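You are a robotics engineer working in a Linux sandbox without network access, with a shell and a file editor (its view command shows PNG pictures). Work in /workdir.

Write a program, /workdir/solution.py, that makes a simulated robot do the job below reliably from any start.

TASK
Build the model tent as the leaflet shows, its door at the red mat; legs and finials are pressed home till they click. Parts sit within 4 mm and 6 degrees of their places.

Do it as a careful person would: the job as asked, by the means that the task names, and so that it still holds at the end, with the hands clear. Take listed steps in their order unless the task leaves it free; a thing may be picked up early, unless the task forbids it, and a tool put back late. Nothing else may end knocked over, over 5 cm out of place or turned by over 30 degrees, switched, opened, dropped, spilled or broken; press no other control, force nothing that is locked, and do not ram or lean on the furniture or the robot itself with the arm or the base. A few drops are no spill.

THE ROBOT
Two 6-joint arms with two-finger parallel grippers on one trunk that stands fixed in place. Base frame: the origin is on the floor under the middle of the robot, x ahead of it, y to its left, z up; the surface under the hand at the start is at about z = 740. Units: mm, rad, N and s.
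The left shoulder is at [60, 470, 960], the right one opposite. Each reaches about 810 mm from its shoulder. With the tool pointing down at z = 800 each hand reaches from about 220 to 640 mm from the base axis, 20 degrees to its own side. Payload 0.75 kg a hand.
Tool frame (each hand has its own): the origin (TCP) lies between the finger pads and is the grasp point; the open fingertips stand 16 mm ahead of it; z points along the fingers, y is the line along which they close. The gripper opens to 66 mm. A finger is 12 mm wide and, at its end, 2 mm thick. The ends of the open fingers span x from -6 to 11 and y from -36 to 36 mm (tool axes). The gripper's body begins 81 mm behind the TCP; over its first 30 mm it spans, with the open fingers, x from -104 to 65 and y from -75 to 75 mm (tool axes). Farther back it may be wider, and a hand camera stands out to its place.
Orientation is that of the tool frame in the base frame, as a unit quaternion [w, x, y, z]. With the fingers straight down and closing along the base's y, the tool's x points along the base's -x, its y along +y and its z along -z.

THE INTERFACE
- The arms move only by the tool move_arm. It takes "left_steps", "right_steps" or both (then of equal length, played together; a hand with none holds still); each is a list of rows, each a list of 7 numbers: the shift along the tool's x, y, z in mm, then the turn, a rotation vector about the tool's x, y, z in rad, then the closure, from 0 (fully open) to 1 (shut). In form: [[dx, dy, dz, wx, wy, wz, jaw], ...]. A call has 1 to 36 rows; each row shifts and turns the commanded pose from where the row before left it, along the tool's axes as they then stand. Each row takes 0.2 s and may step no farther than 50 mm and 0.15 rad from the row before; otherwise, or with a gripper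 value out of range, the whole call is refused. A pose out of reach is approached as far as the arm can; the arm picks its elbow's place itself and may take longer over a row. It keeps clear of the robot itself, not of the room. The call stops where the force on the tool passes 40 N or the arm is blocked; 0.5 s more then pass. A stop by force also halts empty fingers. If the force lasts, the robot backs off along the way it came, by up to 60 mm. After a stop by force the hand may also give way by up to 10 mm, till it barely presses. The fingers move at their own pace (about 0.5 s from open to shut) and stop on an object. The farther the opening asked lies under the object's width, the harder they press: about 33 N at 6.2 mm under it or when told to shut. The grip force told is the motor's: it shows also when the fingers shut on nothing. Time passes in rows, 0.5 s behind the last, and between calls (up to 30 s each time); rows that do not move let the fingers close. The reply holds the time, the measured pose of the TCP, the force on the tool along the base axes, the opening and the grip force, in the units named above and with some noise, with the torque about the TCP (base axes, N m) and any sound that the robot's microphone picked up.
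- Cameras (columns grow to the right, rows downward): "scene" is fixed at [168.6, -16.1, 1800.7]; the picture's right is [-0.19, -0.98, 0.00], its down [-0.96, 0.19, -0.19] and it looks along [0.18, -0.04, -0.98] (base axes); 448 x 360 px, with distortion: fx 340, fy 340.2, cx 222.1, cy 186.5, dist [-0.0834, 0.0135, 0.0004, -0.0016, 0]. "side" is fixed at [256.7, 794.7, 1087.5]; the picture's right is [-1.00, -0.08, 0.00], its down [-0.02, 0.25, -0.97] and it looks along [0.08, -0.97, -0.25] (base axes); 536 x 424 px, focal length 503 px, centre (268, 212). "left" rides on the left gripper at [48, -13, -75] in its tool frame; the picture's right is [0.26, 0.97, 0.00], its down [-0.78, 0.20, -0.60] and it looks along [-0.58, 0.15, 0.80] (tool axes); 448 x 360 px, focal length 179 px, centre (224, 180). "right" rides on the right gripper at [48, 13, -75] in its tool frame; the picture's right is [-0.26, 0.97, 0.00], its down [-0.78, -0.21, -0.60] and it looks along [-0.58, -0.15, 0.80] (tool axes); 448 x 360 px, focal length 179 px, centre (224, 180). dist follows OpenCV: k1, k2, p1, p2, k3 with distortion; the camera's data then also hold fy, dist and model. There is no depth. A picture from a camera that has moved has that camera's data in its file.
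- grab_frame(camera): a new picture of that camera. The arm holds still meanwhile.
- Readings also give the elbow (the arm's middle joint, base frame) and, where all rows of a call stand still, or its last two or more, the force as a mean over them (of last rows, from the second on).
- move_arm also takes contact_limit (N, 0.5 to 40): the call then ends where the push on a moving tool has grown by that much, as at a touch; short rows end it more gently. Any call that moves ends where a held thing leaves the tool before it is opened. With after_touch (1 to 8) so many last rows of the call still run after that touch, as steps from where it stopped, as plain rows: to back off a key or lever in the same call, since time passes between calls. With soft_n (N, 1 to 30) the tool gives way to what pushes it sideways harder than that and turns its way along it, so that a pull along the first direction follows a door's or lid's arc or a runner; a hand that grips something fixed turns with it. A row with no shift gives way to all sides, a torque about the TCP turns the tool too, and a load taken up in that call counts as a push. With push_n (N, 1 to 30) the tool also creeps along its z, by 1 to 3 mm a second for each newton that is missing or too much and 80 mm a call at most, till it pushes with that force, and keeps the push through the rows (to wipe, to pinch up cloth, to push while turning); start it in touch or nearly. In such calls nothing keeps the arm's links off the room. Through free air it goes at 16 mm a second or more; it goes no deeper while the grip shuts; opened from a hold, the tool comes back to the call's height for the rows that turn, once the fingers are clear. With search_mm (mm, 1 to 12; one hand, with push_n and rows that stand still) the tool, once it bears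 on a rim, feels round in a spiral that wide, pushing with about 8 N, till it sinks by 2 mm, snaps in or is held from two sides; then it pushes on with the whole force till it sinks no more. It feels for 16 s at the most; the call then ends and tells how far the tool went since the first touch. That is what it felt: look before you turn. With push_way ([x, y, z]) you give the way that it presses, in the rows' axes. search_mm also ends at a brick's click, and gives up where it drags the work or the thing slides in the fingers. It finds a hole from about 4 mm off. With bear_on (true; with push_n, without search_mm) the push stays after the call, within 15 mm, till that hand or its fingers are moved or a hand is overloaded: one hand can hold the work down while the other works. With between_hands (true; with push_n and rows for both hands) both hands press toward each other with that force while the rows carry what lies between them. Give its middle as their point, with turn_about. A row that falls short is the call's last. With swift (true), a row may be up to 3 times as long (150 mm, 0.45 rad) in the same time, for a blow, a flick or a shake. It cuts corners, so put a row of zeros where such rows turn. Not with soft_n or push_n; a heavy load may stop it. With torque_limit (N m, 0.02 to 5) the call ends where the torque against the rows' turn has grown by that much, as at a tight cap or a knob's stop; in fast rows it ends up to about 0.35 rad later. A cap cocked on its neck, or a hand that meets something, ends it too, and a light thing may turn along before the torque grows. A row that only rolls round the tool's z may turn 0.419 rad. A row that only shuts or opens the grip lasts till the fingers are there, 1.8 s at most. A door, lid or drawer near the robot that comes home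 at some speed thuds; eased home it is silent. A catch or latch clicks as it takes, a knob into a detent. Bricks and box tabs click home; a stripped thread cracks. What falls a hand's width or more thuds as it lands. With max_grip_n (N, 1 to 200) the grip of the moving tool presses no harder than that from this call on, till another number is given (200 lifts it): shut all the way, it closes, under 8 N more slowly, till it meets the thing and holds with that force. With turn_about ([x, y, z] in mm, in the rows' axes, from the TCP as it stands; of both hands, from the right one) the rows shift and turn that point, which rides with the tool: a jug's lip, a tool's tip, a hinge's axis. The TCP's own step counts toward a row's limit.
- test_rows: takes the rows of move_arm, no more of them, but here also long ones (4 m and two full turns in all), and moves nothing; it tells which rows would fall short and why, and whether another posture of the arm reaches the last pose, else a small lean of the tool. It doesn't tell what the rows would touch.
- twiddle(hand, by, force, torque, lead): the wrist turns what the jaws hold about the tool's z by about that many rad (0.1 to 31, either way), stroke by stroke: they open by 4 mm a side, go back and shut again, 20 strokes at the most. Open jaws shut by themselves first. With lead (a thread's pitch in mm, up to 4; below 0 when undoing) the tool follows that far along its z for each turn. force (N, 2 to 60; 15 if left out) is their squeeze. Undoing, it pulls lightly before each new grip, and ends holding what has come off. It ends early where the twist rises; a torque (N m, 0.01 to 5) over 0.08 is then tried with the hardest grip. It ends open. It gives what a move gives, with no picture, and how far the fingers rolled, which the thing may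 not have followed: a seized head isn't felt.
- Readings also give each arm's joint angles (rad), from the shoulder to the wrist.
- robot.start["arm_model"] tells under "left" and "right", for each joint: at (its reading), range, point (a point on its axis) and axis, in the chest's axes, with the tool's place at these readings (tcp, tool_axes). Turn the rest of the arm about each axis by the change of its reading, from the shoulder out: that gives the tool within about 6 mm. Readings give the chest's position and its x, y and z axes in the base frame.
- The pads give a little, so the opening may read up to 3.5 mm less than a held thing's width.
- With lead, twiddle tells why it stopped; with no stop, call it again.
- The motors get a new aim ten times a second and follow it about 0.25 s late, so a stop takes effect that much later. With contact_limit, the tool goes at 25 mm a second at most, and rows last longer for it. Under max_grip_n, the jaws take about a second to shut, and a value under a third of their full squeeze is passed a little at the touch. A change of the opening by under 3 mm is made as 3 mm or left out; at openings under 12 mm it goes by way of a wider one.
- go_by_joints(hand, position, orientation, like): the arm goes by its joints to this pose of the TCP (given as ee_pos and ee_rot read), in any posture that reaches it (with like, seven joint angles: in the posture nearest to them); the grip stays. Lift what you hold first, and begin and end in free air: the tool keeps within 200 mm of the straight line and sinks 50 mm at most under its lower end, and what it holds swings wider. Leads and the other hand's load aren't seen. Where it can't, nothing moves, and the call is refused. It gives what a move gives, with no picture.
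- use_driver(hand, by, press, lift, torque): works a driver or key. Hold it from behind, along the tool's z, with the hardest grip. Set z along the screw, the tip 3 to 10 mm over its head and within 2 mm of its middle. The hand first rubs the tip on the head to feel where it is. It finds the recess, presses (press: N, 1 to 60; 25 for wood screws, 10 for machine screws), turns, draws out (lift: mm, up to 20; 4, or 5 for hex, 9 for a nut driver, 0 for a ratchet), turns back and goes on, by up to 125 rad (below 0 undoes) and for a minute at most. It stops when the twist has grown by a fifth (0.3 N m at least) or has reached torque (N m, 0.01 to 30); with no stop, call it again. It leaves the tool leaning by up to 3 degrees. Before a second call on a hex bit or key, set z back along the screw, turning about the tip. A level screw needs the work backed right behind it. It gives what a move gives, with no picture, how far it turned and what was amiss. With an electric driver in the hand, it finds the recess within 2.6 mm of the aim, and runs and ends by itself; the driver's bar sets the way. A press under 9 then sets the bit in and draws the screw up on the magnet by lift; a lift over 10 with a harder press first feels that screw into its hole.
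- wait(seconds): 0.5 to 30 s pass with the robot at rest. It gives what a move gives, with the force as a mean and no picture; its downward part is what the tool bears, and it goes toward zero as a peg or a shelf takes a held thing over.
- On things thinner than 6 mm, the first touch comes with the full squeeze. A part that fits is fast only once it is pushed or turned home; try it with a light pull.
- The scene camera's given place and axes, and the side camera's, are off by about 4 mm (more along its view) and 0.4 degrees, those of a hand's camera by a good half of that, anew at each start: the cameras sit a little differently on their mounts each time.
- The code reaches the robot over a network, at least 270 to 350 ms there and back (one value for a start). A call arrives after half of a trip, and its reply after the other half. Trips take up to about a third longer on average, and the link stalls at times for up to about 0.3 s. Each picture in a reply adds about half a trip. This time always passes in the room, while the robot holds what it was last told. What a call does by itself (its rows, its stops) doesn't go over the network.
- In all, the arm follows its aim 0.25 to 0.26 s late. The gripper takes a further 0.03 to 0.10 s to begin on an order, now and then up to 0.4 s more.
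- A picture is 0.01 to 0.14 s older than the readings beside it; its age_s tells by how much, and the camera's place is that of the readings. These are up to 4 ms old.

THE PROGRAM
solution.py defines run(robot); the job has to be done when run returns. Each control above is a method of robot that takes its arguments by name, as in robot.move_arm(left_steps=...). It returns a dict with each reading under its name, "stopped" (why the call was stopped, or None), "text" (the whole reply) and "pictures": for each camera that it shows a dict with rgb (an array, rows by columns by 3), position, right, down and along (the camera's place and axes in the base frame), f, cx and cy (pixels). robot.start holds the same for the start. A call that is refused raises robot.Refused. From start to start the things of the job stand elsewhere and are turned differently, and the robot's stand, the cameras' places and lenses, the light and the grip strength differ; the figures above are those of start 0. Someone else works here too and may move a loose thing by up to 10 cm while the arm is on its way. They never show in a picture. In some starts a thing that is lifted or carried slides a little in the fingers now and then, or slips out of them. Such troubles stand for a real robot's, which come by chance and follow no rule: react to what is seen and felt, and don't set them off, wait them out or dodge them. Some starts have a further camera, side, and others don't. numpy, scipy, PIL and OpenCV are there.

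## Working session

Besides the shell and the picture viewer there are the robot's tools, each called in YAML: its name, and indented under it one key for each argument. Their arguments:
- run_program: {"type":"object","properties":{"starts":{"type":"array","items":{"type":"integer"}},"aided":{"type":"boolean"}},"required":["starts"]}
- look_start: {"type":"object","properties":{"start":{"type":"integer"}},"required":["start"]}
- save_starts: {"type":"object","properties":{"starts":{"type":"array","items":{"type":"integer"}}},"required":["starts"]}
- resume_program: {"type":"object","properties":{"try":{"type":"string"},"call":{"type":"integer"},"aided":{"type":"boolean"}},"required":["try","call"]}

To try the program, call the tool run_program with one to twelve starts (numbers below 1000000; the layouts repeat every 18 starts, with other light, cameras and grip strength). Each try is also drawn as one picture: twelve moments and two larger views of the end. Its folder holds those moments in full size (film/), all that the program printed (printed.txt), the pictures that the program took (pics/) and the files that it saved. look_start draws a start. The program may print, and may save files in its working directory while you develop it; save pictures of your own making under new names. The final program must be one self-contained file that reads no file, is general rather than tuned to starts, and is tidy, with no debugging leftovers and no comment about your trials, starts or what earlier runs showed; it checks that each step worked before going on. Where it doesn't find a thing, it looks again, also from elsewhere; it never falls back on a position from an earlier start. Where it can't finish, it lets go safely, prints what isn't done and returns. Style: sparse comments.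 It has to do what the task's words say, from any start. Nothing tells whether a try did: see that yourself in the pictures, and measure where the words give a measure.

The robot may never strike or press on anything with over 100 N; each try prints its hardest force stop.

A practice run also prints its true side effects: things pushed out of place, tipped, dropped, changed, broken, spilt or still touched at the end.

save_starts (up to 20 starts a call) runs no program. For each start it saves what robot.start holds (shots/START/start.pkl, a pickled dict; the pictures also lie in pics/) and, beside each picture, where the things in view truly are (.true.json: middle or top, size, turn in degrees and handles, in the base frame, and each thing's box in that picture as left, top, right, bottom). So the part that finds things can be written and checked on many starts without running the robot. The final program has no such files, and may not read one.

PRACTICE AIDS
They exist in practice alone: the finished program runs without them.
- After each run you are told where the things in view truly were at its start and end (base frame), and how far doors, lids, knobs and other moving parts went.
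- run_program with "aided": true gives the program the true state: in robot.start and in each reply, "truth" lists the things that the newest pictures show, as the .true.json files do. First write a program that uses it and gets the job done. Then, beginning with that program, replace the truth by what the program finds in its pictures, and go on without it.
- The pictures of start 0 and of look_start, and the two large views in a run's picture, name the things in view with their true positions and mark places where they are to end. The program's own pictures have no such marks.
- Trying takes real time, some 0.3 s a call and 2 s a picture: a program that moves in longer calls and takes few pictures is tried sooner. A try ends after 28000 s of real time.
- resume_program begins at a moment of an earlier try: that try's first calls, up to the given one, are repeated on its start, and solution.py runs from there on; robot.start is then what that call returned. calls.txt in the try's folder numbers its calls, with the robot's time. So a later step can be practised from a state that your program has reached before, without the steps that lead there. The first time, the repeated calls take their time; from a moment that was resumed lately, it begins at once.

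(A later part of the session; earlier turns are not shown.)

```bash
cd /workdir; cat src/e_world.py src/f_arm.py
```

```text
from d_view import *
# ---------------------------------------------------------------- what is where


def spread(shift, turn):
    """A covariance from spreads in mm and degrees."""
    return np.diag(np.r_[np.broadcast_to(shift, 3), np.broadcast_to(turn, 3) * DEG] ** 2)


def carried(cov, T):
    A = adjoint(T)
    return A @ cov @ A.T


def associate(offsets, suits, expected, sigma):
    weights = suits * np.exp(-0.5 * ((offsets - expected[:, None]) / sigma) ** 2)
    total = weights.sum(1)
    return (weights * offsets).sum(1) / (total + 1e-12), total / (total + 0.15)


def tally(found):
    """The number of edge marks in some fits, and the share of them that was found."""
    counts, shares = np.reshape(list(found), (-1, 2)).T
    return counts.sum(), counts @ shares / max(counts.sum(), 1)


# The share of its edge marks that shows a body to be there.
PRESENT, FAINT = 0.4, {'leg': 0.25}
FITTED = set(SHAPES) - {'leaflet', 'finger-', 'finger+'}


class Frame:
    """A pose that hangs on another one; its error is a twist in its own axes."""

    def __init__(self, world, parent, local, cov, kind=None):
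        self.world, self.parent, self.local, self.kind = world, parent, local, kind
        self.shape, self.at = SHAPES.get(kind), world.allot(cov)
        world.frames.append(self)

    @property
    def T(self):
        return self.local if self.parent is None else self.parent.T @ self.local

    def twists(self):
        """How the frame moves in the base frame with each entry of the filter's state."""
        J = np.zeros((6, len(self.world.cov))) if self.parent is None else self.parent.twists()
        J[:, self.at] += adjoint(self.T)
        return J

    def correct(self, change):
        self.local = self.local @ twist(change[self.at])

    def reset(self, parent, T, cov):
        self.parent, self.local = parent, T if parent is None else inv(parent.T) @ T
        self.world.cov[self.at], self.world.cov[:, self.at] = 0, 0
        self.world.cov[self.at, self.at] = cov

    def loosen(self, cov):
        self.world.cov[self.at, self.at] += cov

    def level(self, shift, turn, T=None):
        """A covariance along the base frame's axes, about the shape's middle, were the body at T."""
        T = self.T if T is None else T
        return carried(spread(shift, turn), inv(T) @ pose(apply(T, self.shape.middle)))

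    def family(self):
        return [self] + [frame for child in self.world.frames if child.parent is self for frame in child.family()]


class World:
    def __init__(self):
        self.cov, self.frames, self.arms = np.zeros((0, 0)), [], {}

    def allot(self, cov):
        at = slice(len(self.cov), len(self.cov) + len(cov))
        self.cov = np.pad(self.cov, (0, len(cov)))
        self.cov[at, at] = cov
        return at

    def bodies(self):
        return [frame for frame in self.frames if frame.shape]

    def correct(self, change):
        for frame in self.frames:
            frame.correct(change)

    def save(self):
        return self.cov.copy(), [(frame.parent, frame.local) for frame in self.frames]

    def restore(self, state):
        self.cov = state[0].copy()
        for frame, (parent, local) in zip(self.frames, state[1]):
            frame.parent, frame.local = parent, local

    def scene(self, camera, without=()):
        """Everything in the camera's frame: first the bodies, then the arms, which only hide things."""
        things = [(body.shape, body.T) for body in self.bodies() if body not in without]
        things += [part for arm in self.arms.values() for part in arm.bulk() if arm is not camera.parent]
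        seen_from = inv(camera.T)
        return [(shape, seen_from @ T) for shape, T in things]

    def marks(self, view, group):
        bodies = self.bodies()
        view.T = view.camera.T
        marks = view.outline(self.scene(view.camera), [bodies.index(body) for body in group])
        return [pick_rows(marks, marks['owner'] == bodies.index(body)) for body in group]

    def relative(self, camera, body):
        return adjoint(inv(camera.T)) @ (body.twists() - camera.twists())

    def shift_from(self, saved, change):
        for frame, local in zip(self.frames, saved):
            frame.local = local
            frame.correct(change)

    def solve(self, terms, change):
        """One Kalman step from the normal equations of each body, taken where the change has put them."""
        rows, values = [np.zeros((0, len(change)))], [np.zeros(0)]
        for H, info, pull in terms:
            scale, axes = np.linalg.eigh(info)
            root = np.sqrt(np.maximum(scale, 1e-6))
            rows.append((axes * root).T @ H)
            values.append(axes.T @ pull / root + rows[-1] @ change)
        H = np.vstack(rows)
        gain = np.linalg.solve(H @ self.cov @ H.T + np.eye(len(H)), H @ self.cov).T
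        return gain @ np.concatenate(values), gain, H

    def fit(self, view, group):
        """Fits bodies that stand together, and tells how many edge marks each shows and what share was found."""
        camera, saved, change = view.camera, [frame.local for frame in self.frames], np.zeros(len(self.cov))
        parts = self.marks(view, group)
        marks = {key: np.concatenate([part[key] for part in parts]) for key in parts[0]}
        if len(marks['X']) < 10:
            return {}
        H = self.relative(camera, group[0])
        cov, slopes = H @ self.cov @ H.T, view.slopes(marks['X'])
        stages = [(3, (1.3, 1.0, 0.7, 0.7, 0.7))]
        if np.einsum('nij,jk,nik->', slopes, cov, slopes) / len(slopes) > 1.3 ** 2:
            change = self.cov @ H.T @ np.linalg.lstsq(cov, view.coarse_fit(marks, cov), rcond=1e-12)[0]
            stages, parts = [(5, (2.5, 2.0, 1.5, 1.2))] + stages, None
        for reach, sigmas in stages:
            self.shift_from(saved, change)
            seen = [(body, marks, self.relative(camera, body), *view.edges(marks, view.pixel(marks['X']), reach),
                     (marks['normal'][:, None] @ view.slopes(marks['X']))[:, 0])
                    for body, marks in zip(group, parts or self.marks(view, group)) if len(marks['X']) > 3]
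            start = change
            for sigma in sigmas:
                terms, found = {}, {}
                for body, marks, H, offsets, suits, J in seen:
                    offset, weight = associate(offsets, suits, J @ (H @ (change - start)), sigma)
                    found[body] = len(weight), weight.mean()
                    weight = weight / (2 * sigma) ** 2 / (1 + weight.sum() / 200)
                    terms[body] = H, J.T @ (J * weight[:, None]), J.T @ (weight * offset)
                change = self.solve(terms.values(), start)[0]
        good = [terms[body] for body, (_, share) in found.items() if share > FAINT.get(body.kind, PRESENT)]
        change, gain, H = self.solve(good, start)
        self.shift_from(saved, change)
        rest = np.eye(len(change)) - gain @ H
        self.cov = rest @ self.cov @ rest.T + gain @ gain.T
        return found

    def weigh(self, views, body, guesses):
        """Fits a body as it is and from each guess; a guess is kept only if the pictures clearly favour it."""
        start, best = self.save(), None
        for guess in [None] + guesses:
            if guess:
                body.reset(*guess)
            found = [self.fit(view, body.family()) for view in views]
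            count, share = tally(entry for fits in found for entry in fits.values())
            support = count * (share - PRESENT) - (3 + 0.04 * count if guess else 0)
            if best is None or support > max(best[0], 0):
                best = support, guess, self.save() if guess else start, found
            self.restore(start)
        self.restore(best[2])
        for view, fits in zip(views, best[3]):
            view.found.update(fits)
        return best[1] is not None

    def observe(self, view):
        """Corrects everything that the picture shows, beginning with what shows best."""
        view.T, view.found = view.camera.T, {}
        bodies, scene = self.bodies(), self.scene(view.camera)
        view.balance(scene)
        groups = [body.family() for body in bodies if body.kind in FITTED and not (body.parent and body.parent.shape)]
        owners = view.outline(scene, [bodies.index(body) for group in groups for body in group], 6)['owner']
        counts = [np.isin(owners, [bodies.index(body) for body in group]).sum() for group in groups]
        for k in np.argsort(counts)[::-1]:
            if counts[k] > 4:
                view.found.update(self.fit(view, groups[k]))
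from e_world import *
# ---------------------------------------------------------------- arms

WIDE_OPEN = 66.0
# The part of the fingers that holds, in the tool's frame.
PINCH = np.array([3.0, 0, 8])
# How far the aim must lead each joint before it moves back or forth, and what the shoulder's load adds to that.
STICKING = np.array([[-2, -20, -13, -3, -3.5, -2], [2, 3, 0, 3, 3.5, 2]]) / 1000
LOADED = np.array([[0, -36, 0, 0, 0, 0], [0, -10, 0, 0, 0, 0]]) / 1000
STIFFNESS = np.array([100, 270, 330, 30, 100, 25]) * 1000.0


class Joints(Frame):
    """The flange as the joints place it; the errors are their offsets and the shoulder's sag."""

    def __init__(self, world, side):
        self.side, self.q = side, np.zeros(6)
        super().__init__(world, None, np.zeros(7), np.diag(np.array([1, 1, 1.2, 2, 2, 2, 0.6]) * DEG) ** 2)

    @staticmethod
    def effects(q):
        out = (UPPER_ARM * np.sin(q[1] + CRANK) + FOREARM * np.sin(q[1] + q[2])) / 500 - 0.8
        return np.c_[np.eye(6), [0, out, 0, 0, 0, 0]]

    def error(self, q):
        return self.effects(q) @ self.local

    @property
    def T(self):
        return chain(self.side, self.q + self.error(self.q))[0]

    def twists(self):
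        J = np.zeros((6, len(self.world.cov)))
        J[:, self.at] = chain(self.side, self.q + self.error(self.q))[1] @ self.effects(self.q)
        return J

    def correct(self, change):
        self.local = self.local + change[self.at]


class Arm(Frame):
    """A hand with its camera; its own error is what the joints' offsets leave unexplained."""

    PLAY = spread(0.8, 0.2)

    def __init__(self, world, robot, side):
        self.robot, self.side, self.joints = robot, side, Joints(world, side)
        super().__init__(world, self.joints, pose(), self.PLAY)
        world.arms[side] = self
        self.signs = np.array([-1, 1, 1, -1, 1, -1]) if side == 'left' else np.ones(6)
        self.fingers = [Frame(world, self, pose(), spread(0.1, 0.05), kind) for kind in ('finger-', 'finger+')]
        self.learned, self.jaw, self.held, self.heard, self.stopped = np.zeros((2, 6)), 0.0, None, '', False
        self.read(robot.start)
        self.aim, self.aim_known = chain(side, self.q)[0], False
        self.mount = inv(self.aim) @ camera_pose(robot.start['pictures'][side])
        self.camera = Frame(world, self, self.mount, spread((2.2, 2.2, 3.5), 0.3))

    @property
    def q(self):
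        return self.joints.q

    def read(self, reply):
        """Takes in the readings; the joint angles are refined by the finer places of tool and elbow."""
        def value(name):
            return np.array(reply[f'{self.side}_{name}'], float)

        q = np.delete(value('joint angles'), 2) * self.signs
        T, twists, (_, fore) = chain(self.side, q)
        tool, elbow = (twists[:3] + np.cross(twists[3:].T, F[:3, 3]).T for F in (T, fore))
        J = np.vstack([tool * 8, elbow * [4, 4, 0, 0, 0, 0], np.eye(6) * 1500])
        off = np.r_[(value('ee_pos') - T[:3, 3]) * 8, (value('elbow') - fore[:3, 3]) * 4, np.zeros(6)]
        self.arrive(q + np.linalg.lstsq(J, off, rcond=None)[0])
        self.force, self.opening = value('contact_force'), float(value('opening'))
        for finger, s in zip(self.fingers, BOTH):
            finger.local = pose(NORTH * s * self.opening / 2)

    def arrive(self, q):
        kept = np.exp(-0.01 - abs(q - self.q).sum() / 0.8)
        self.joints.q, self.local = q, twist(untwist(self.local) * kept)
        self.world.cov[self.at] *= kept
        self.world.cov[:, self.at] *= kept
        self.loosen(self.PLAY * (1 - kept ** 2))

    def picture(self):
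        reply = self.robot.grab_frame(camera=self.side)
        view, self.heard = View(reply['pictures'][self.side], self.camera), self.heard + reply.get('text', '')
        self.arrive(joints_for(self.side, view.T @ inv(self.mount))[0])
        return view

    def bulk(self, q=None):
        T, _, links = chain(self.side, (self.q if q is None else q) + self.joints.error(self.q))
        return [(SHAPES['palm'], T), (SHAPES['camera'], T)] + [(SHAPES['link'], link) for link in links]

    def whole(self, q):
        """The arm in a posture, with its fingers and what they hold."""
        parts = self.bulk(q)
        return parts + [(body.shape, parts[0][1] @ body.local) for body in self.family() if body.shape]

    def solve(self, T):
        """The joint readings at which the hand truly has the pose T."""
        q = joints_for(self.side, T @ inv(self.local))[0]
        return q - self.joints.error(q)

    def jump(self, q):
        """Lets the robot go to a posture by itself, which also makes its aim known again."""
        T = chain(self.side, q)[0]
        self.read(self.robot.go_by_joints(
            hand=self.side, position=T[:3, 3].tolist(), like=np.insert(q * self.signs, 2, 0).tolist(),
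            orientation=np.roll(Rotation.from_matrix(T[:3, :3]).as_quat(), 1).tolist()))
        self.aim, self.aim_known, self.learned = T, True, self.learned / 2

    def send(self, aims):
        """Plays commanded poses."""
        rows, self.stopped = [], False
        for T in aims:
            d = untwist(inv(self.aim) @ T)
            n = int(max(norm(d[:3]) / 48, norm(d[3:]) / 0.145)) + 1
            steps = [self.aim @ twist(d * k / n) for k in range(n + 1)]
            rows += [[*untwist(inv(a) @ b).tolist(), self.jaw] for a, b in zip(steps, steps[1:])]
            self.aim = T
        for first in range(0, len(rows), 36):
            reply = self.robot.move_arm(**{self.side + '_steps': rows[first:first + 36]})
            self.read(reply)
            self.heard += reply['text']
            if reply['stopped'] or 'out of reach' in reply['text']:
                self.aim, self.aim_known, self.stopped = chain(self.side, self.q)[0], False, True
                break
        if self.held and self.opening < 1.3:
            raise Setback(f'the {self.held.kind} has left the fingers')

    def sticking(self, q):
        return STICKING + LOADED * np.sin(q[1] + CRANK) + self.learned

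    def aim_for(self, q):
        """The commanded pose for joint angles; a straighter elbow than the arm allows is shared out."""
        short = max(LOWEST[2] - 0.02 - q[2], 0)
        return chain(self.side, q + short * np.array([0, -0.5, 1, 0, -0.5, 0]))[0]

    def follow(self, path, free=True):
        """Leads the joints along a path, each as far ahead as it takes to overcome its friction."""
        path = np.array([self.q] + list(path))
        lead = np.clip(joints_for(self.side, self.aim)[0] - self.q, *self.sticking(self.q))
        way, aims = np.zeros(6), []
        for k in range(1, len(path)):
            ahead = path[min(k + 1, len(path) - 1)] - path[max(min(k - 1, len(path) - 3), 0)]
            way, (back, forth) = np.where(abs(ahead) > 0.0005, np.sign(ahead), way), self.sticking(path[k])
            lead = np.where(way > 0, forth, np.where(way < 0, back, lead))
            aims += [self.aim_for(q + lead) for q in path[k - (k == 1):k + 1]]
        self.send(aims + aims[-1:] * 2)
        if free and not self.stopped:
            miss = np.clip(path[-1] - self.q, -0.012, 0.012) * abs(way)
            middle, half = self.learned.mean(0) + 0.35 * miss, (self.learned[1] - self.learned[0]) / 2 + 0.12 * miss * way
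            self.learned = np.clip(middle, -0.03, 0.03) + np.outer(BOTH, np.clip(half, -0.002, 0.008))

    def line(self, *corners, speed=5.0, free=True):
        path = []
        for start, end in zip((self.T,) + corners, corners):
            d = untwist(inv(start) @ end)
            n = int(max(norm(d[:3]), 200 * norm(d[3:])) / speed) + 1
            path += [self.solve(start @ twist(d * k / n)) for k in range(1, n + 1)]
        self.follow(path, free)

    def push(self, T, point, force):
        """Aims beyond the pose T so that a force bears on a point, without the hand turning."""
        q = self.solve(T)
        bend = chain(self.side, q)[1].T @ np.r_[force, np.cross(point, force)] / STIFFNESS
        goal = q + bend + np.where(bend > 0, *self.sticking(q)[::-1])
        start = joints_for(self.side, self.aim)[0]
        self.send([self.aim_for(start + (goal - start) * t) for t in (0.25, 0.5, 0.75, 1, 1, 1)])

    def open_to(self, width):
        self.jaw = float(np.clip(1 - width / WIDE_OPEN, 0, 1))
        self.send([self.aim] * 3)
```

```bash
cd /workdir; cat src/g_kit.py src/h_site.py
```

```text
from f_arm import *
# ---------------------------------------------------------------- the kit

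# How parts rest on the bare table.
RESTING = {'finial': pose((0, 0, 8.15), about_y(85 * DEG)) @ pose(-UP * 13.5), 'ridge pole': pose(), 'roof': pose()}
WALLS = ('end wall', 'end wall', 'door wall', 'window wall')
# What stands on the table, the largest first, and what it holds.
STOCK = [('leaflet', []), ('base', []), ('roof', []),
         ('wall holder', [(kind, flat(0, y, 10)) for kind, y in zip(WALLS, WALL_PLACES)]),
         ('gable holder', [('gable frame', flat(0, 25.5 * s, 10, np.pi / 2)) for s in BOTH]),
         ('leg holder', [('leg', flat(x, 0, 10)) for x in LEG_PLACES]),
         ('ridge pole', []), ('finial', []), ('finial', [])]


class Slot(namedtuple('Slot', 'kind x y z yaw', defaults=[0])):
    """A part's place on the base, whose mat lies toward -y."""

    @property
    def T(self):
        return flat(*self[1:])


STEPS = [[Slot('leg', 90 * a, 60 * b, 15) for a in BOTH for b in BOTH],
         [Slot('end wall', 90 * a, 0, 15, np.pi / 2) for a in BOTH] + [Slot('window wall', 0, 60, 15)],
         [Slot('door wall', 0, -60, 15)],
         [Slot('gable frame', 90 * a, 0, 101) for a in BOTH],
         [Slot('ridge pole', 0, 0, 150.6)],
         [Slot('roof', 0, 0, 104.5)],
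         [Slot('finial', 90 * a, 0, 165) for a in BOTH]]


def grip_at(point, azimuth, tilt, flip=1):
    """The tool pinching a point, leaning so that its camera is below it, or above it when flipped."""
    a = about_z(azimuth)
    return tool_pose(point, a[:, 1] * flip, a @ [np.sin(tilt), 0, -np.cos(tilt)]) @ pose(-PINCH)


class Kind:
    """How a kind of part is held: its width there, how deep it goes in, and the points that must meet."""

    def __init__(self, width, entry, height, keys, offsets=(0,), azimuths=(0,), tilts=range(-10, 56, 5), flips=(1,),
                 turns=2, faces=False, crown=None, shallow=0, usual=(0, 15, 30)):
        self.width, self.entry, self.keys, self.faces = width, entry, np.array(keys, float), faces
        # A part that clicks can also be pressed from this much above its grip.
        self.crown = crown
        styles = np.array(list(itertools.product(offsets, azimuths, tilts, flips)), float)
        self.turns = flat(0, 0, 0, np.arange(turns) * 2 * np.pi / turns)
        self.grips = np.array([grip_at((x, 0, height), az * DEG, tilt * DEG, flip) @ pose(-UP * shallow)
                               for x, az, tilt, flip in styles])
        self.costs = (styles[:, 0] / 60) ** 2 + ((styles[:, 1] - np.mean(azimuths)) / 70) ** 2
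        self.usual = self.around(self.grips[np.isin(styles[:, 2], usual) & (styles[:, 3] == 1)]).reshape(-1, 4, 4)
        self.gap = width + 16
        self.skin = hand_skin(self.gap)

    def around(self, grips):
        """Each grip in every turn that the part's symmetry allows."""
        return self.turns @ grips[:, None]


LONG_WALL = Kind(4, 20, 74, [(-78, 0, 0), (78, 0, 0)], range(-60, 61, 20), faces=True)
KINDS = {
    'leg': Kind(12, 20, 74, [(0, 0, 0)], turns=24, crown=21),
    'end wall': Kind(4, 20, 74, [(-48, 0, 0), (48, 0, 0)], range(-30, 31, 15), faces=True),
    'window wall': LONG_WALL,
    'door wall': LONG_WALL,
    'gable frame': Kind(16, 14, 43, [(0, -60, 0), (0, 60, 0)], azimuths=range(45, 136, 15)),
    'ridge pole': Kind(16, 27.5, 9, [(-90, 0, 0), (90, 0, 0)], range(-50, 51, 25), faces=True),
    'roof': Kind(24, 15, 70, [(-90, 0, 59), (90, 0, 59)], range(-15, 16, 15), faces=True),
    'finial': Kind(17, 13, 16, [(0, 0, 0)], tilts=range(0, 101, 5), flips=BOTH, turns=24, crown=17, shallow=2,
                   usual=(60,)),
}
RAIL = Kind(12, 0, 10.5, [(0, 0, 0)], faces=True)
from g_kit import *
# ---------------------------------------------------------------- looking and moving about

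PARKED = {'left': grip_at((340, 390, 1030), -65 * DEG, 35 * DEG),
          'right': grip_at((340, -390, 1030), 65 * DEG, 35 * DEG)}
# Where the left hand looks for what the overhead camera doesn't show; the right hand mirrors these.
LOOKOUTS = [(330, 330, 1010), (520, 330, 1000), (330, 90, 1010), (470, 130, 1000)]
LINK_AXIS = np.outer(np.arange(0, 301, 30), UP)


def bearing(v):
    return np.arctan2(v[1], v[0])


def least_distance(pts, things):
    return min(shape.distance(apply(inv(T), pts)).min() for shape, T in things)


class Site:
    """The robot and what it knows of the table."""

    def __init__(self, robot):
        self.robot, self.world = robot, World()
        self.arms = [Arm(self.world, robot, side) for side in SHOULDER]
        self.overhead = Frame(self.world, None, camera_pose(robot.start['pictures']['scene']), spread((4, 4, 7), 0.4))

    def other(self, arm):
        return self.arms[arm is self.arms[0]]

    def stands(self):
        """What stands on the table by itself."""
        return [body for body in self.world.bodies() if body.parent is None and body.kind in FITTED]

    def relief(self, without=(), margin=4):
        """The height map of everything but what the hands carry."""
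        left_out = [frame for arm in self.arms for frame in arm.family()] + list(without)
        return Relief([(body.shape, body.T) for body in self.world.bodies() if body not in left_out], margin)

    def look(self, *arms):
        """Takes pictures with the hands, or else from overhead, and finds again what has moved or slid."""
        views = [arm.picture() for arm in arms]
        views = views or [View(self.robot.grab_frame(camera='scene')['pictures']['scene'], self.overhead)]
        for view in views:
            self.world.observe(view)
            for stand in self.stands():
                if self.missing(stand, [view]):
                    self.track(stand, view)
        for arm in self.arms:
            if arm.held and arms:
                self.world.weigh(views, arm.held, [(arm, arm.held.T, self.play(arm.held, 4))])
        return views

    @staticmethod
    def missing(body, views):
        count, share = tally(view.found[part] for view in views for part in body.family() if part in view.found)
        return count > 20 and share < PRESENT

    @staticmethod
    def play(part, scale=1.0):
        """How a part may lie differently between the fingers; flat faces square it."""
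        spin = 0.4 if KINDS[part.kind].faces else 1 + 0.4 * scale
        return carried(spread((0.8 * scale, 0.3, 0.8 * scale), (spin, 1.2 * scale, spin)), inv(part.local) @ pose(PINCH))

    def search(self, view, group, around, reach, without=()):
        """The level poses of a group of shapes that a picture favours, each with its score and score per pixel."""
        view.T = view.camera.T
        gain = view.evidence(self.world.scene(view.camera, without))
        return [entry for entry in view.search(gain, group, around, reach) if entry[2] > 0.05], gain

    def track(self, body, view, reach=130):
        """Looks for a thing on the table around its known place, and tells whether the picture shows it."""
        family, resting = body.family(), RESTING.get(body.kind, pose())
        old = body.T @ inv(resting)
        group = [(part.shape, inv(old) @ part.T) for part in family]
        found, gain = self.search(view, group, old[:2, 3], reach, family)
        found = [entry for entry in found if body.kind in RESTING or np.cos(yaw_of(entry[1]) - yaw_of(old)) > 0]
        score, _, share = view.polish(gain, group, old, 1500, 1.5, 3, 1)
        guesses = [self.on_table(body, T @ resting, 3) for _, T, _ in found]
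        if self.world.weigh([view], body, guesses):
            return True
        if body not in view.found and found and found[0][0] > 1.15 * score + 10:
            body.reset(*guesses[0])
            return True
        return share > 0.05 or (body in view.found and not self.missing(body, [view]))

    @staticmethod
    def on_table(body, T, shift):
        """A guess that a body rests on the table, about at T."""
        return None, T, body.level((shift, shift, 0.1), (0.02, 0.02, shift * (2.5 if body.kind == 'finial' else 0.5)), T)

    def outlooks(self, first):
        """Pictures of the table: one that is at hand, then from the hands at several places."""
        yield first
        for (x, y, z), arm in itertools.product(LOOKOUTS, self.arms):
            point = np.array([x, y if arm.side == 'left' else -y, z])
            self.park(self.other(arm))
            self.swing(arm, grip_at(point, bearing(point - SHOULDER[arm.side]), -10 * DEG))
            yield self.look(arm)[0]

    def survey(self):
        for arm in self.arms:
            arm.jump(arm.solve(PARKED[arm.side]))
        first, = self.look()
        for kind, content in STOCK:
            resting = RESTING.get(kind, pose())
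            group = [(SHAPES[kind], resting)] + [(SHAPES[name], local) for name, local in content]
            for view in [first] if kind == 'leaflet' else self.outlooks(first):
                found = self.search(view, group, (440, 0), 600)[0]
                if found:
                    body = Frame(self.world, None, pose(), spread(0, 0), kind)
                    body.reset(*self.on_table(body, found[0][1] @ resting, 6 if view is first else 12))
                    for name, local in content:
                        Frame(self.world, body, local, spread((0.4, 0.4, 0.1), 0.4), name)
                    break
        self.world.observe(first)
        for arm in self.arms:
            self.world.fit(self.look(arm)[0], arm.fingers)

    def review(self):
        """Parks the hands and checks where everything stands."""
        for arm in self.arms:
            self.park(arm)
        first, = self.look()
        for stand in self.stands():
            if not self.track(stand, first) and stand.family()[-1].kind in KINDS:
                any(self.track(stand, view, 400) for view in self.outlooks(first))

    @staticmethod
    def outline_of(arm):
        pts = hand_skin(max(arm.opening, WIDE_OPEN * (1 - arm.jaw)))
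        return pts if arm.held is None else np.vstack([pts, apply(arm.held.local, arm.held.shape.skin(6))])

    def apart(self, arm, path, postures=None):
        """The least distance from the other arm and its load along a path of joint angles."""
        other, pts, mine = self.other(arm), self.outline_of(arm)[::4], []
        for q in path:
            T, _, links = chain(arm.side, q + arm.joints.error(q))
            mine += [apply(T, pts)] + [apply(link, LINK_AXIS) for link in links]
        return least_distance(np.vstack(mine), [part for q in postures or [other.q] for part in other.whole(q)])

    @staticmethod
    def raised(arm, T, height):
        """A pose that much higher, drawn toward the shoulder as far as the reach asks."""
        inward = (SHOULDER[arm.side] - T[:3, 3]) * [1, 1, 0]
        for back in range(0, 200, 15):
            higher = shifted(T, UP * height + inward / norm(inward) * back)
            if height == 0 or spare(arm.side, higher) > 5:
                return higher
        return T

    def swing(self, arm, T):
        """Goes through free air to T, as low as clears everything."""
        if not arm.aim_known:
            arm.jump(arm.solve(self.raised(arm, arm.T, 30)))
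        pts, relief, best = self.outline_of(arm), self.relief(margin=9), None
        for detour, cruise in itertools.product(([], [PARKED[arm.side]]), (0, 800, 835, 870, 900, 930, 960, 1000, 1040)):
            up, down = (self.raised(arm, end, max(cruise - apply(end, pts)[:, 2].min(), 0)) for end in (arm.T, T))
            corners, path = [arm.q] + [arm.solve(corner) for corner in [up, *detour, down, T]], []
            for a, b in zip(corners, corners[1:]):
                path += list(np.linspace(a, b, int(norm((b - a) * [600, 600, 450, 150, 200, 120]) / 12) + 2)[1:])
            poses = np.array([chain(arm.side, q + arm.joints.error(q))[0] for q in path])
            from_ends = np.minimum(*(norm(poses[:, :3, 3] - end[:3, 3]) for end in (arm.T, T)))
            lack = (np.maximum(np.minimum(from_ends / 3, 15) - relief.clearance(poses, pts), 0).sum()
                    + 5 * max(15 - self.apart(arm, path[1::2] or path), 0))
            if best is None or lack < best[0] - (10 if detour else 1):
                best = lack, path
            if lack < 1:
                break
        path = best[1]
        arm.follow(path[:-2][::-2][::-1] + path[-2:])
        if arm.stopped:
            raise Setback('the arm was stopped on its way')

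    def park(self, arm):
        if norm(arm.T[:3, 3] - PARKED[arm.side][:3, 3]) > 30:
            self.swing(arm, PARKED[arm.side])

    def gate(self, arm, T):
        """The nearest pose with room all round from which a straight line leads to T."""
        pts, wide, narrow = self.outline_of(arm), self.relief(margin=8), self.relief(margin=3)
        sideways = [(0, 0)] + [(r * np.cos(a), r * np.sin(a)) for r in (15, 30, 50) for a in np.arange(8) * np.pi / 4]
        offsets = np.array([(x, y, z) for x, y in sideways for z in range(0, 150, 10)])
        offsets = offsets[np.argsort(norm(offsets * [3, 3, 1]))]
        gates = shifted(np.tile(T, (len(offsets), 1, 1)), offsets)
        usable = spare(arm.side, gates) > 4
        gates, offsets = gates[usable], offsets[usable]
        clear = wide.clearance(gates, pts)
        for k in np.flatnonzero(clear > 6):
            way = shifted(np.tile(T, (12, 1, 1)), np.outer(np.arange(1, 13) / 12, offsets[k]))
            if narrow.clearance(way, pts).min() > 0:
                return gates[k]
        return gates[clear.argmax()] if len(gates) else T

    def rise(self, arm):
        """Lifts a hand clear of what is around it."""
        arm.line(shifted(arm.T, UP * 22), self.gate(arm, shifted(arm.T, UP * 30)))

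    def watch(self, arm, point, busy):
        """Brings an idle hand to where its camera sees a point, clear of the other hand's poses."""
        other, arm.jaw = self.other(arm), 0.0
        styles = np.array(box(range(-45, 46, 15), (35, 50, 65), (110, 150, 190, 240, 300)), float)
        toward = bearing(point - SHOULDER[arm.side])
        posts = np.array([grip_at(point, toward + az * DEG, tilt * DEG) @ pose(-UP * back) for az, tilt, back in styles])
        costs = (norm((styles - [0, 50, 0]) / [60, 40, 1e9]) ** 2 + styles[:, 2] / 100
                 + 3 * (abs(posts[:, :3, 2] @ busy[-1][:3, 1]) - 0.6) ** 2)
        usable = (spare(arm.side, posts) > 15) & (self.relief(margin=15).clearance(posts, self.outline_of(arm)) > 25)
        postures = [other.q] + [other.solve(T) for T in busy]
        for post in posts[usable][costs[usable].argsort()]:
            if self.apart(arm, [arm.solve(post)], postures) > 35:
                return self.swing(arm, post)
```

```bash
cd /workdir; cat src/i_plan.py src/j_hand.py
```

```text
from h_site import *
# ---------------------------------------------------------------- planning

Plan = namedtuple('Plan', 'cost arm part grip onward', defaults=[None] * 4)
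Passing, Resting = namedtuple('Passing', 'T grip'), namedtuple('Resting', 'T')
Pull = namedtuple('Pull', 'arm kind grip shift T')
NO_PLAN = Plan(np.inf)
SPOTS = flat(*np.array(box(range(240, 601, 40), range(-400, 401, 40), (TABLE,), np.arange(12) * 30 * DEG)).T)
MEETINGS = flat(*np.array(box((260, 320, 380, 440), (-90, 0, 90), (800, 850, 900, 950), np.arange(24) * 15 * DEG)).T)
BACKED = pose(-UP * 55)


def rate(arm, kind, poses, relief, lift, least=9):
    """The cost of each tool pose; infinite where it is out of reach or the hand would hit something."""
    room = np.minimum(spare(arm.side, poses), spare(arm.side, shifted(poses, UP * lift)) + 4)
    down, clear = -poses[..., 2, :3], np.full(room.shape, -99.0)
    usable = (room > least) & (abs(down[..., 1]) < 0.25)
    clear[usable] = relief.clearance(poses[usable], kind.skin)
    cost = (8 / np.maximum(room, 1) + 1.5 * (1 - down[..., 2]) + 2 * np.maximum(-down[..., 0] - 0.1, 0) ** 2
            + 10 * down[..., 1] ** 2 + 0.5 / np.maximum(clear + 2, 1))
    return np.where(clear > -1, cost, np.inf)


def cheapest(plans):
    return min(plans, key=lambda plan: plan.cost, default=NO_PLAN)


def ease(poses, needs):
    """For each pose of a stand, the room that the arms have for the worst served of some sets of grips."""
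    return np.min([np.max([spare(side, shifted(poses[:, None] @ grips, UP * 30)).max(1) for side in SHOULDER], 0)
                   for grips in needs], 0)


class Planner(Site):
    def placing(self, arm, slot, grips, relief, least=9):
        """For each grip and each turn of the part, the cost of setting it in its place."""
        kind = KINDS[slot.kind]
        return rate(arm, kind, self.base.T @ slot.T @ kind.around(grips), relief, kind.entry + 14, least)

    def taking(self, arm, kind, T, relief):
        """For each grip and each of its turns, the cost of taking a part at T."""
        return rate(arm, kind, T @ kind.around(kind.grips), relief, 35) + kind.costs[:, None]

    def offers(self, parts):
        """The grips that each arm has on each part, with their costs."""
        for part in parts:
            kind = KINDS[part.kind]
            if part.parent in self.arms:
                yield part.parent, part, inv(part.local)[None, None], np.zeros((1, 1))
                continue
            relief = self.relief([part])
            for arm in self.arms:
                yield arm, part, kind.around(kind.grips), self.taking(arm, kind, part.T, relief)

    def plan(self, slot, offers):
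        """The best way to get a part to a place: in one grip, from hand to hand, or by laying it down in between."""
        kind, relief, plans = KINDS[slot.kind], self.relief(), []
        onward = {arm: self.placing(arm, slot, kind.grips, relief).min(1) for arm in self.arms}
        for arm, part, grips, costs in offers:
            ahead = self.placing(arm, slot, grips[0], relief, 3).min(1) if arm.held is part else onward[arm]
            total = costs + ahead[:, None]
            plans.append(Plan(total.min(), arm, part, grips.reshape(-1, 4, 4)[total.argmin()]))
        for arm, part, grips, costs in offers if cheapest(plans).cost > 5 else ():
            usable = np.isfinite(costs)
            if usable.any() and kind.faces:
                plans.append(self.passing(arm, part, grips[usable], costs[usable], onward[self.other(arm)]))
            if usable.any() and part.kind in RESTING and cheapest(plans).cost > 5:
                plans.append(self.resting(arm, part, grips[usable][costs[usable].argmin()], costs.min(), onward))
        return cheapest(plans)

    def passing(self, giver, part, firsts, costs, onward):
        """The cheapest pair of grips in which the hands, facing each other, have room to pass a part on."""
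        kind, taker = KINDS[part.kind], self.other(giver)
        seconds = kind.around(kind.grips).reshape(-1, 4, 4)
        total = costs[:, None] + np.repeat(onward + kind.costs, len(kind.turns))
        ahead = (seconds[:, 0, 3] - firsts[:, None, 0, 3]) * firsts[:, None, 1, 1]
        total[(firsts[:, None, 1, 1] * seconds[:, 1, 1] > 0) | (ahead < 25)] = np.inf
        relief = self.relief([part], 15)
        places = MEETINGS[relief.clearance(MEETINGS, part.shape.skin(12)) > 35]
        for k in np.argsort(total, None)[:min(np.isfinite(total).sum(), 3000)]:
            first, second = firsts[k // len(seconds)], seconds[k % len(seconds)]
            if least_distance(apply(inv(first) @ second, kind.skin), hand_parts(kind.gap)) < 12:
                continue
            room = np.min([spare(arm.side, places @ grip @ back) for arm, grip in ((giver, first), (taker, second))
                           for back in (pose(), BACKED)], 0)
            for T in places[np.argsort(places[:, 2, 3] / 20 - np.minimum(room, 60))[:min((room > 25).sum(), 8)]]:
                if (relief.clearance(np.array([T @ first, T @ second]), kind.skin).min() > 25
                        and self.apart(taker, [taker.solve(T @ second)], [giver.solve(T @ first)]) > 10):
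                    return Plan(total.flat[k] + 2, giver, part, first, Passing(T, second))
        return NO_PLAN

    def resting(self, arm, part, grip, cost, onward):
        """The best free spot on the table from which a part can then be placed in one grip."""
        kind, relief, pts = KINDS[part.kind], self.relief([part]), part.shape.skin(12)
        spots = SPOTS @ RESTING[part.kind]
        spots = spots[(self.relief([part], 35).clearance(spots, pts) > -2) & (apply(spots, pts)[..., 0].min(1) > 230)
                      & (spare(arm.side, spots @ grip) > 30)]
        room = np.zeros(len(spots))
        for taker, ahead in onward.items():
            grips = kind.around(kind.grips[ahead < ahead.min() + 1.5])[:, ::len(kind.turns) // 2].reshape(-1, 4, 4)
            room = np.maximum(room, spare(taker.side, spots[:, None] @ grips).max(1, initial=0))
        spots, plans = spots[room > 40], []
        for T in spots[np.argsort(norm(spots[:, :2, 3] - part.T[:2, 3]))[:60]]:
            down = rate(arm, kind, (T @ grip)[None], relief, 35)[0]
            again = min((self.taking(taker, kind, T, relief) + ahead[:, None]).min() for taker, ahead in onward.items())
            plans.append(Plan(cost + down + again + 1, arm, part, grip, Resting(T)))
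        return cheapest(plans)

    def hauling(self, stand, needs, handles, limit):
        """The pull on a stand that best brings some sets of grips into reach, if any helps."""
        others, pts = self.relief(stand.family(), 6), stand.shape.skin(12)
        inertia = (0.8 * norm(stand.shape.hull[:, :2]).max()) ** 2
        ways = flat(0, 0, 0, np.arange(16) * np.pi / 8)[:, :3, 0]
        best, pull = min(ease(stand.T[None], needs)[0], 45), None
        for kind, local, without in handles:
            grips, relief = local @ kind.around(kind.grips).reshape(-1, 4, 4), self.relief(without)
            costs = np.array([rate(arm, kind, stand.T @ grips, relief, 35) for arm in self.arms])
            if not np.isfinite(costs.min()):
                continue
            side, k = np.unravel_index(costs.argmin(), costs.shape)
            arm, hand, poses = self.arms[side], stand.T @ grips[k], np.tile(stand.T, (len(ways), 1, 1))
            # A wall would slide along its slot.
            free = abs(ways @ hand[:3, 1]) >= (0.6 if kind.width < 5 else 0)
            for length in range(10, int(limit) + 1, 10):
                lever = poses[:, :3, :3] @ (local[:3, 3] * [1, 1, 0])
                turn = 10 * np.cross(lever, ways)[:, 2] / (norm(lever) ** 2 + inertia)
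                poses = shifted(poses @ flat(0, 0, 0, turn), 10 * ways - np.cross(np.outer(turn, UP), lever))
                hands = shifted(np.tile(hand, (len(ways), 1, 1)), ways * length)
                free &= (others.clearance(poses, pts) > -1) & np.isfinite(rate(arm, kind, hands, others, 35))
                free &= apply(poses, stand.shape.hull)[..., 0].min(1) > min(apply(stand.T, pts)[:, 0].min(), 215)
                if not free.any():
                    break
                gains = np.minimum(ease(poses[free], needs), 45) - 0.1 * length - costs.min() - 2
                if gains.max() > best:
                    best, way = gains.max(), np.flatnonzero(free)[gains.argmax()]
                    pull = Pull(arm, kind, grips[k], ways[way] * length, poses[way])
        return pull
from i_plan import *
# ---------------------------------------------------------------- handling

# Shifts in mm and turns in degrees that are tried, one after another, on a part that doesn't go in.
NUDGES = [(0, 0, 0), (0, 0, 0), (1.3, 0, 0), (-1.3, 0, 0), (0, 1.3, 0), (0, -1.3, 0), (0, 0, 1.2), (0, 0, -1.2)]


class Moved(Setback):
    """A thing has turned up elsewhere, so that the plan no longer holds."""


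class Handler(Planner):
    def confirm(self, body, views):
        """Calls for a fresh look at the table, once, if the pictures don't show a body where it should be."""
        if self.missing(body, views) and body not in self.doubted:
            self.doubted.add(body)
            raise Setback(f'the {body.kind} is not where it was')

    def grasp(self, arm, body, kind, grip):
        """Closes the fingers on a body, correcting the way by sight."""
        in_air = body.parent in self.arms

        def goal(back):
            return body.T @ grip @ pose(-UP * back) if in_air else shifted(body.T @ grip, UP * back)

        def check():
            views = self.look(arm)
            self.confirm(body if in_air or body.parent is None else body.parent, views)
            off = untwist(inv(planned) @ goal(0))
            if norm(off[:3]) > 25 or norm(off[3:]) > 20 * DEG or spare(arm.side, goal(0)) < 2:
                raise Moved(f'the {body.kind} has moved')

        planned, arm.jaw = goal(0), 1 - kind.gap / WIDE_OPEN
        self.swing(arm, self.gate(arm, goal(55 if in_air else 45)))
        check()
        for back, enough in ((40, 6), (22, 2.5), (0, 1.3)):
            for attempt in range(3):
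                miss = apply(inv(goal(back)) @ arm.T, PINCH) - PINCH
                if norm(miss * [0.7, 1, 0.5]) < enough:
                    break
                arm.line(goal(back))
                if arm.stopped:
                    raise Setback('the hand met something')
                if attempt == 0:
                    check()
        arm.open_to(0)
        if not max(kind.width - 4.5, 1.3) < arm.opening < kind.width + 2:
            raise Setback(f'the fingers closed to {arm.opening:.0f} mm on the {body.kind}')
        self.doubted.clear()

    def attach(self, arm, part):
        """Closed fingers centre a part and turn it parallel to their pads."""
        local = inv(arm.T) @ part.T
        normal, axis = local[:3, 1] * np.sign(local[1, 1]), local[:3, 2]
        turn = np.cross(normal, NORTH) if KINDS[part.kind].faces else np.cross(NORTH, axis) * axis[1]
        local = pose(PINCH, rot(turn)) @ pose(-PINCH) @ local
        local[1, 3] = 0
        part.reset(arm, arm.T @ local, spread(0, 0))
        part.loosen(self.play(part))
        arm.held = part

    def let_go(self, arm, guess):
        part, arm.held = arm.held, None
        part.reset(*guess)
        arm.open_to(KINDS[part.kind].gap)

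    def pick(self, arm, part, grip):
        stand = part.parent
        self.park(self.other(arm))
        self.grasp(arm, part, KINDS[part.kind], grip)
        self.homes.setdefault(part, (stand, part.local))
        self.attach(arm, part)
        if stand:
            stand.loosen(stand.level((1, 1, 0), (0, 0, 0.5)))
        arm.line(shifted(arm.T, UP * 35))
        self.look(arm)

    def hand_over(self, giver, passing):
        part, taker = giver.held, self.other(giver)
        self.park(taker)
        self.swing(giver, passing.T @ inv(part.local))
        self.grasp(taker, part, KINDS[part.kind], passing.grip)
        self.attach(taker, part)
        giver.held = None
        giver.open_to(KINDS[part.kind].gap)
        giver.line(giver.T @ BACKED)
        self.park(giver)
        self.look(taker)

    def lay_down(self, arm, T):
        part = arm.held
        self.park(self.other(arm))
        self.swing(arm, self.gate(arm, shifted(T @ inv(part.local), UP * 30)))
        self.look(arm)
        arm.line(T @ inv(part.local), speed=4, free=False)
        self.let_go(arm, self.on_table(part, T, 3))
        self.rise(arm)
        self.look(arm)

    def haul(self, stand, pull):
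        arm = pull.arm
        self.park(self.other(arm))
        self.grasp(arm, stand, pull.kind, pull.grip)
        start, lag = arm.T, np.zeros(3)
        for _ in range(4):
            arm.line(shifted(start, pull.shift + lag), speed=4, free=False)
            miss = pull.shift - (arm.T - start)[:3, 3]
            if norm(miss) < 4 or arm.stopped:
                break
            lag = np.clip(lag + miss, [-35, -35, -6], [35, 35, 6])
        arm.line(arm.T, free=False)
        stand.reset(*self.on_table(stand, shifted(pull.T, -miss * [1, 1, 0]), 6))
        arm.open_to(pull.kind.gap)
        self.rise(arm)
        self.track(stand, self.look(arm)[0], 60)

    def seat(self, arm, stand, slot):
        """Sets the held part into its place on a stand, with the other hand's camera looking on."""
        part, watcher = arm.held, self.other(arm)
        kind = KINDS[part.kind]
        places = slot @ kind.turns
        costs = rate(arm, kind, stand.T @ places @ inv(part.local), self.relief(), kind.entry + 14, 0)
        place = nudged = places[costs.argmin()]

        def goal(height):
            return shifted(stand.T @ nudged @ inv(part.local), UP * height)

        def check():
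            self.confirm(stand, self.look(watcher, arm))
            if norm((goal(0) - arm.T)[:2, 3]) > 60 or spare(arm.side, goal(kind.entry + 5)) < 0:
                raise Moved(f'the {stand.kind} has moved')

        self.park(watcher)
        self.swing(arm, self.gate(arm, goal(kind.entry + 20)))
        self.watch(watcher, apply(stand.T @ place, kind.keys.mean(0) + UP * 15), [goal(kind.entry + 14), goal(0)])
        arm.heard = watcher.heard = ''
        for x, y, yaw in NUDGES:
            nudged = place @ flat(x, y, 0, yaw * DEG)
            self.line_up(arm, goal, check)
            if self.lower(arm, goal):
                break
            if arm.stopped:
                raise Setback(f'the {part.kind} met something hard')
            arm.line(goal(kind.entry + 14))
            part.loosen(self.play(part))
            stand.loosen(stand.level((0.5, 0.5, 0), (0, 0, 0.2)))
        else:
            raise Setback(f'the {part.kind} does not go in')
        clicks = kind.crown and stand is self.base
        clicked = self.press(arm, goal(0), stand.T @ place, (11, 15, 19) if clicks else (4,))
        grip = inv(part.local)
        self.let_go(arm, (stand, stand.T @ place, spread((0.7, 0.7, 1), 0.7)))
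        stand.loosen(stand.level((0.7, 0.7, 0), (0, 0, 0.3)))
        if clicks and not clicked:
            clicked = self.press_crown(arm, part, grip)
        self.rise(arm)
        self.world.weigh(self.look(watcher, arm), part, [(stand, part.T, spread(3, 4))])
        self.doubted.clear()
        if clicks:
            return clicked
        return norm(apply(part.local, kind.keys) - apply(place, kind.keys)).max() < 3.5 and part.local[2, 2] > 0.996

    def line_up(self, arm, goal, check):
        """Brings the held part over its place, in short steps that sink, since the joints stick least that way."""
        part = arm.held
        kind = KINDS[part.kind]
        check()
        if norm((goal(0) - arm.T)[:2, 3]) > 20:
            self.swing(arm, self.gate(arm, goal(kind.entry + 20)))
            check()
        for step, height in enumerate((14, 10, 6, 3, 12, 7, 3)):
            arm.line(goal(kind.entry + height), speed=4)
            if step in (0, 4):
                check()
            miss = apply(part.T, kind.keys) - apply(goal(0) @ part.local, kind.keys)
            if step and norm(miss[:, :2]).max() < (0.8 if height > 3 else 1.2):
                break

    @staticmethod
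    def lower(arm, goal):
        """Lets the held part down in stages, and tells whether it went in."""
        entry = KINDS[arm.held.kind].entry
        for height in np.linspace(entry - 5, 0, int(entry / 7) + 1):
            arm.line(goal(height), speed=3, free=False)
            if arm.stopped or (arm.T - goal(height))[2, 3] > (4.5 if height else 6):
                return False
        return True

    def press(self, arm, T, place, forces):
        """Presses down harder and harder until there is a click."""
        for force in forces:
            if self.clicked() or arm.stopped:
                break
            arm.push(T, place[:3, 3], -UP * force)
        return self.clicked()

    def clicked(self):
        return any('snap' in arm.heard for arm in self.arms)

    def press_crown(self, arm, part, grip):
        """Presses a part home from where it narrows, so that it can't slide between the fingers."""
        T = shifted(part.T @ grip, UP * KINDS[part.kind].crown)
        arm.line(shifted(T, UP * 4))
        arm.line(shifted(T, UP * 2), speed=2)
        arm.open_to(6.5)
        clicked = self.press(arm, shifted(T, -UP * 2), part.T, (14, 20, 26, 32))
        arm.line(arm.T, free=False)
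        arm.open_to(KINDS[part.kind].gap)
        return clicked
```

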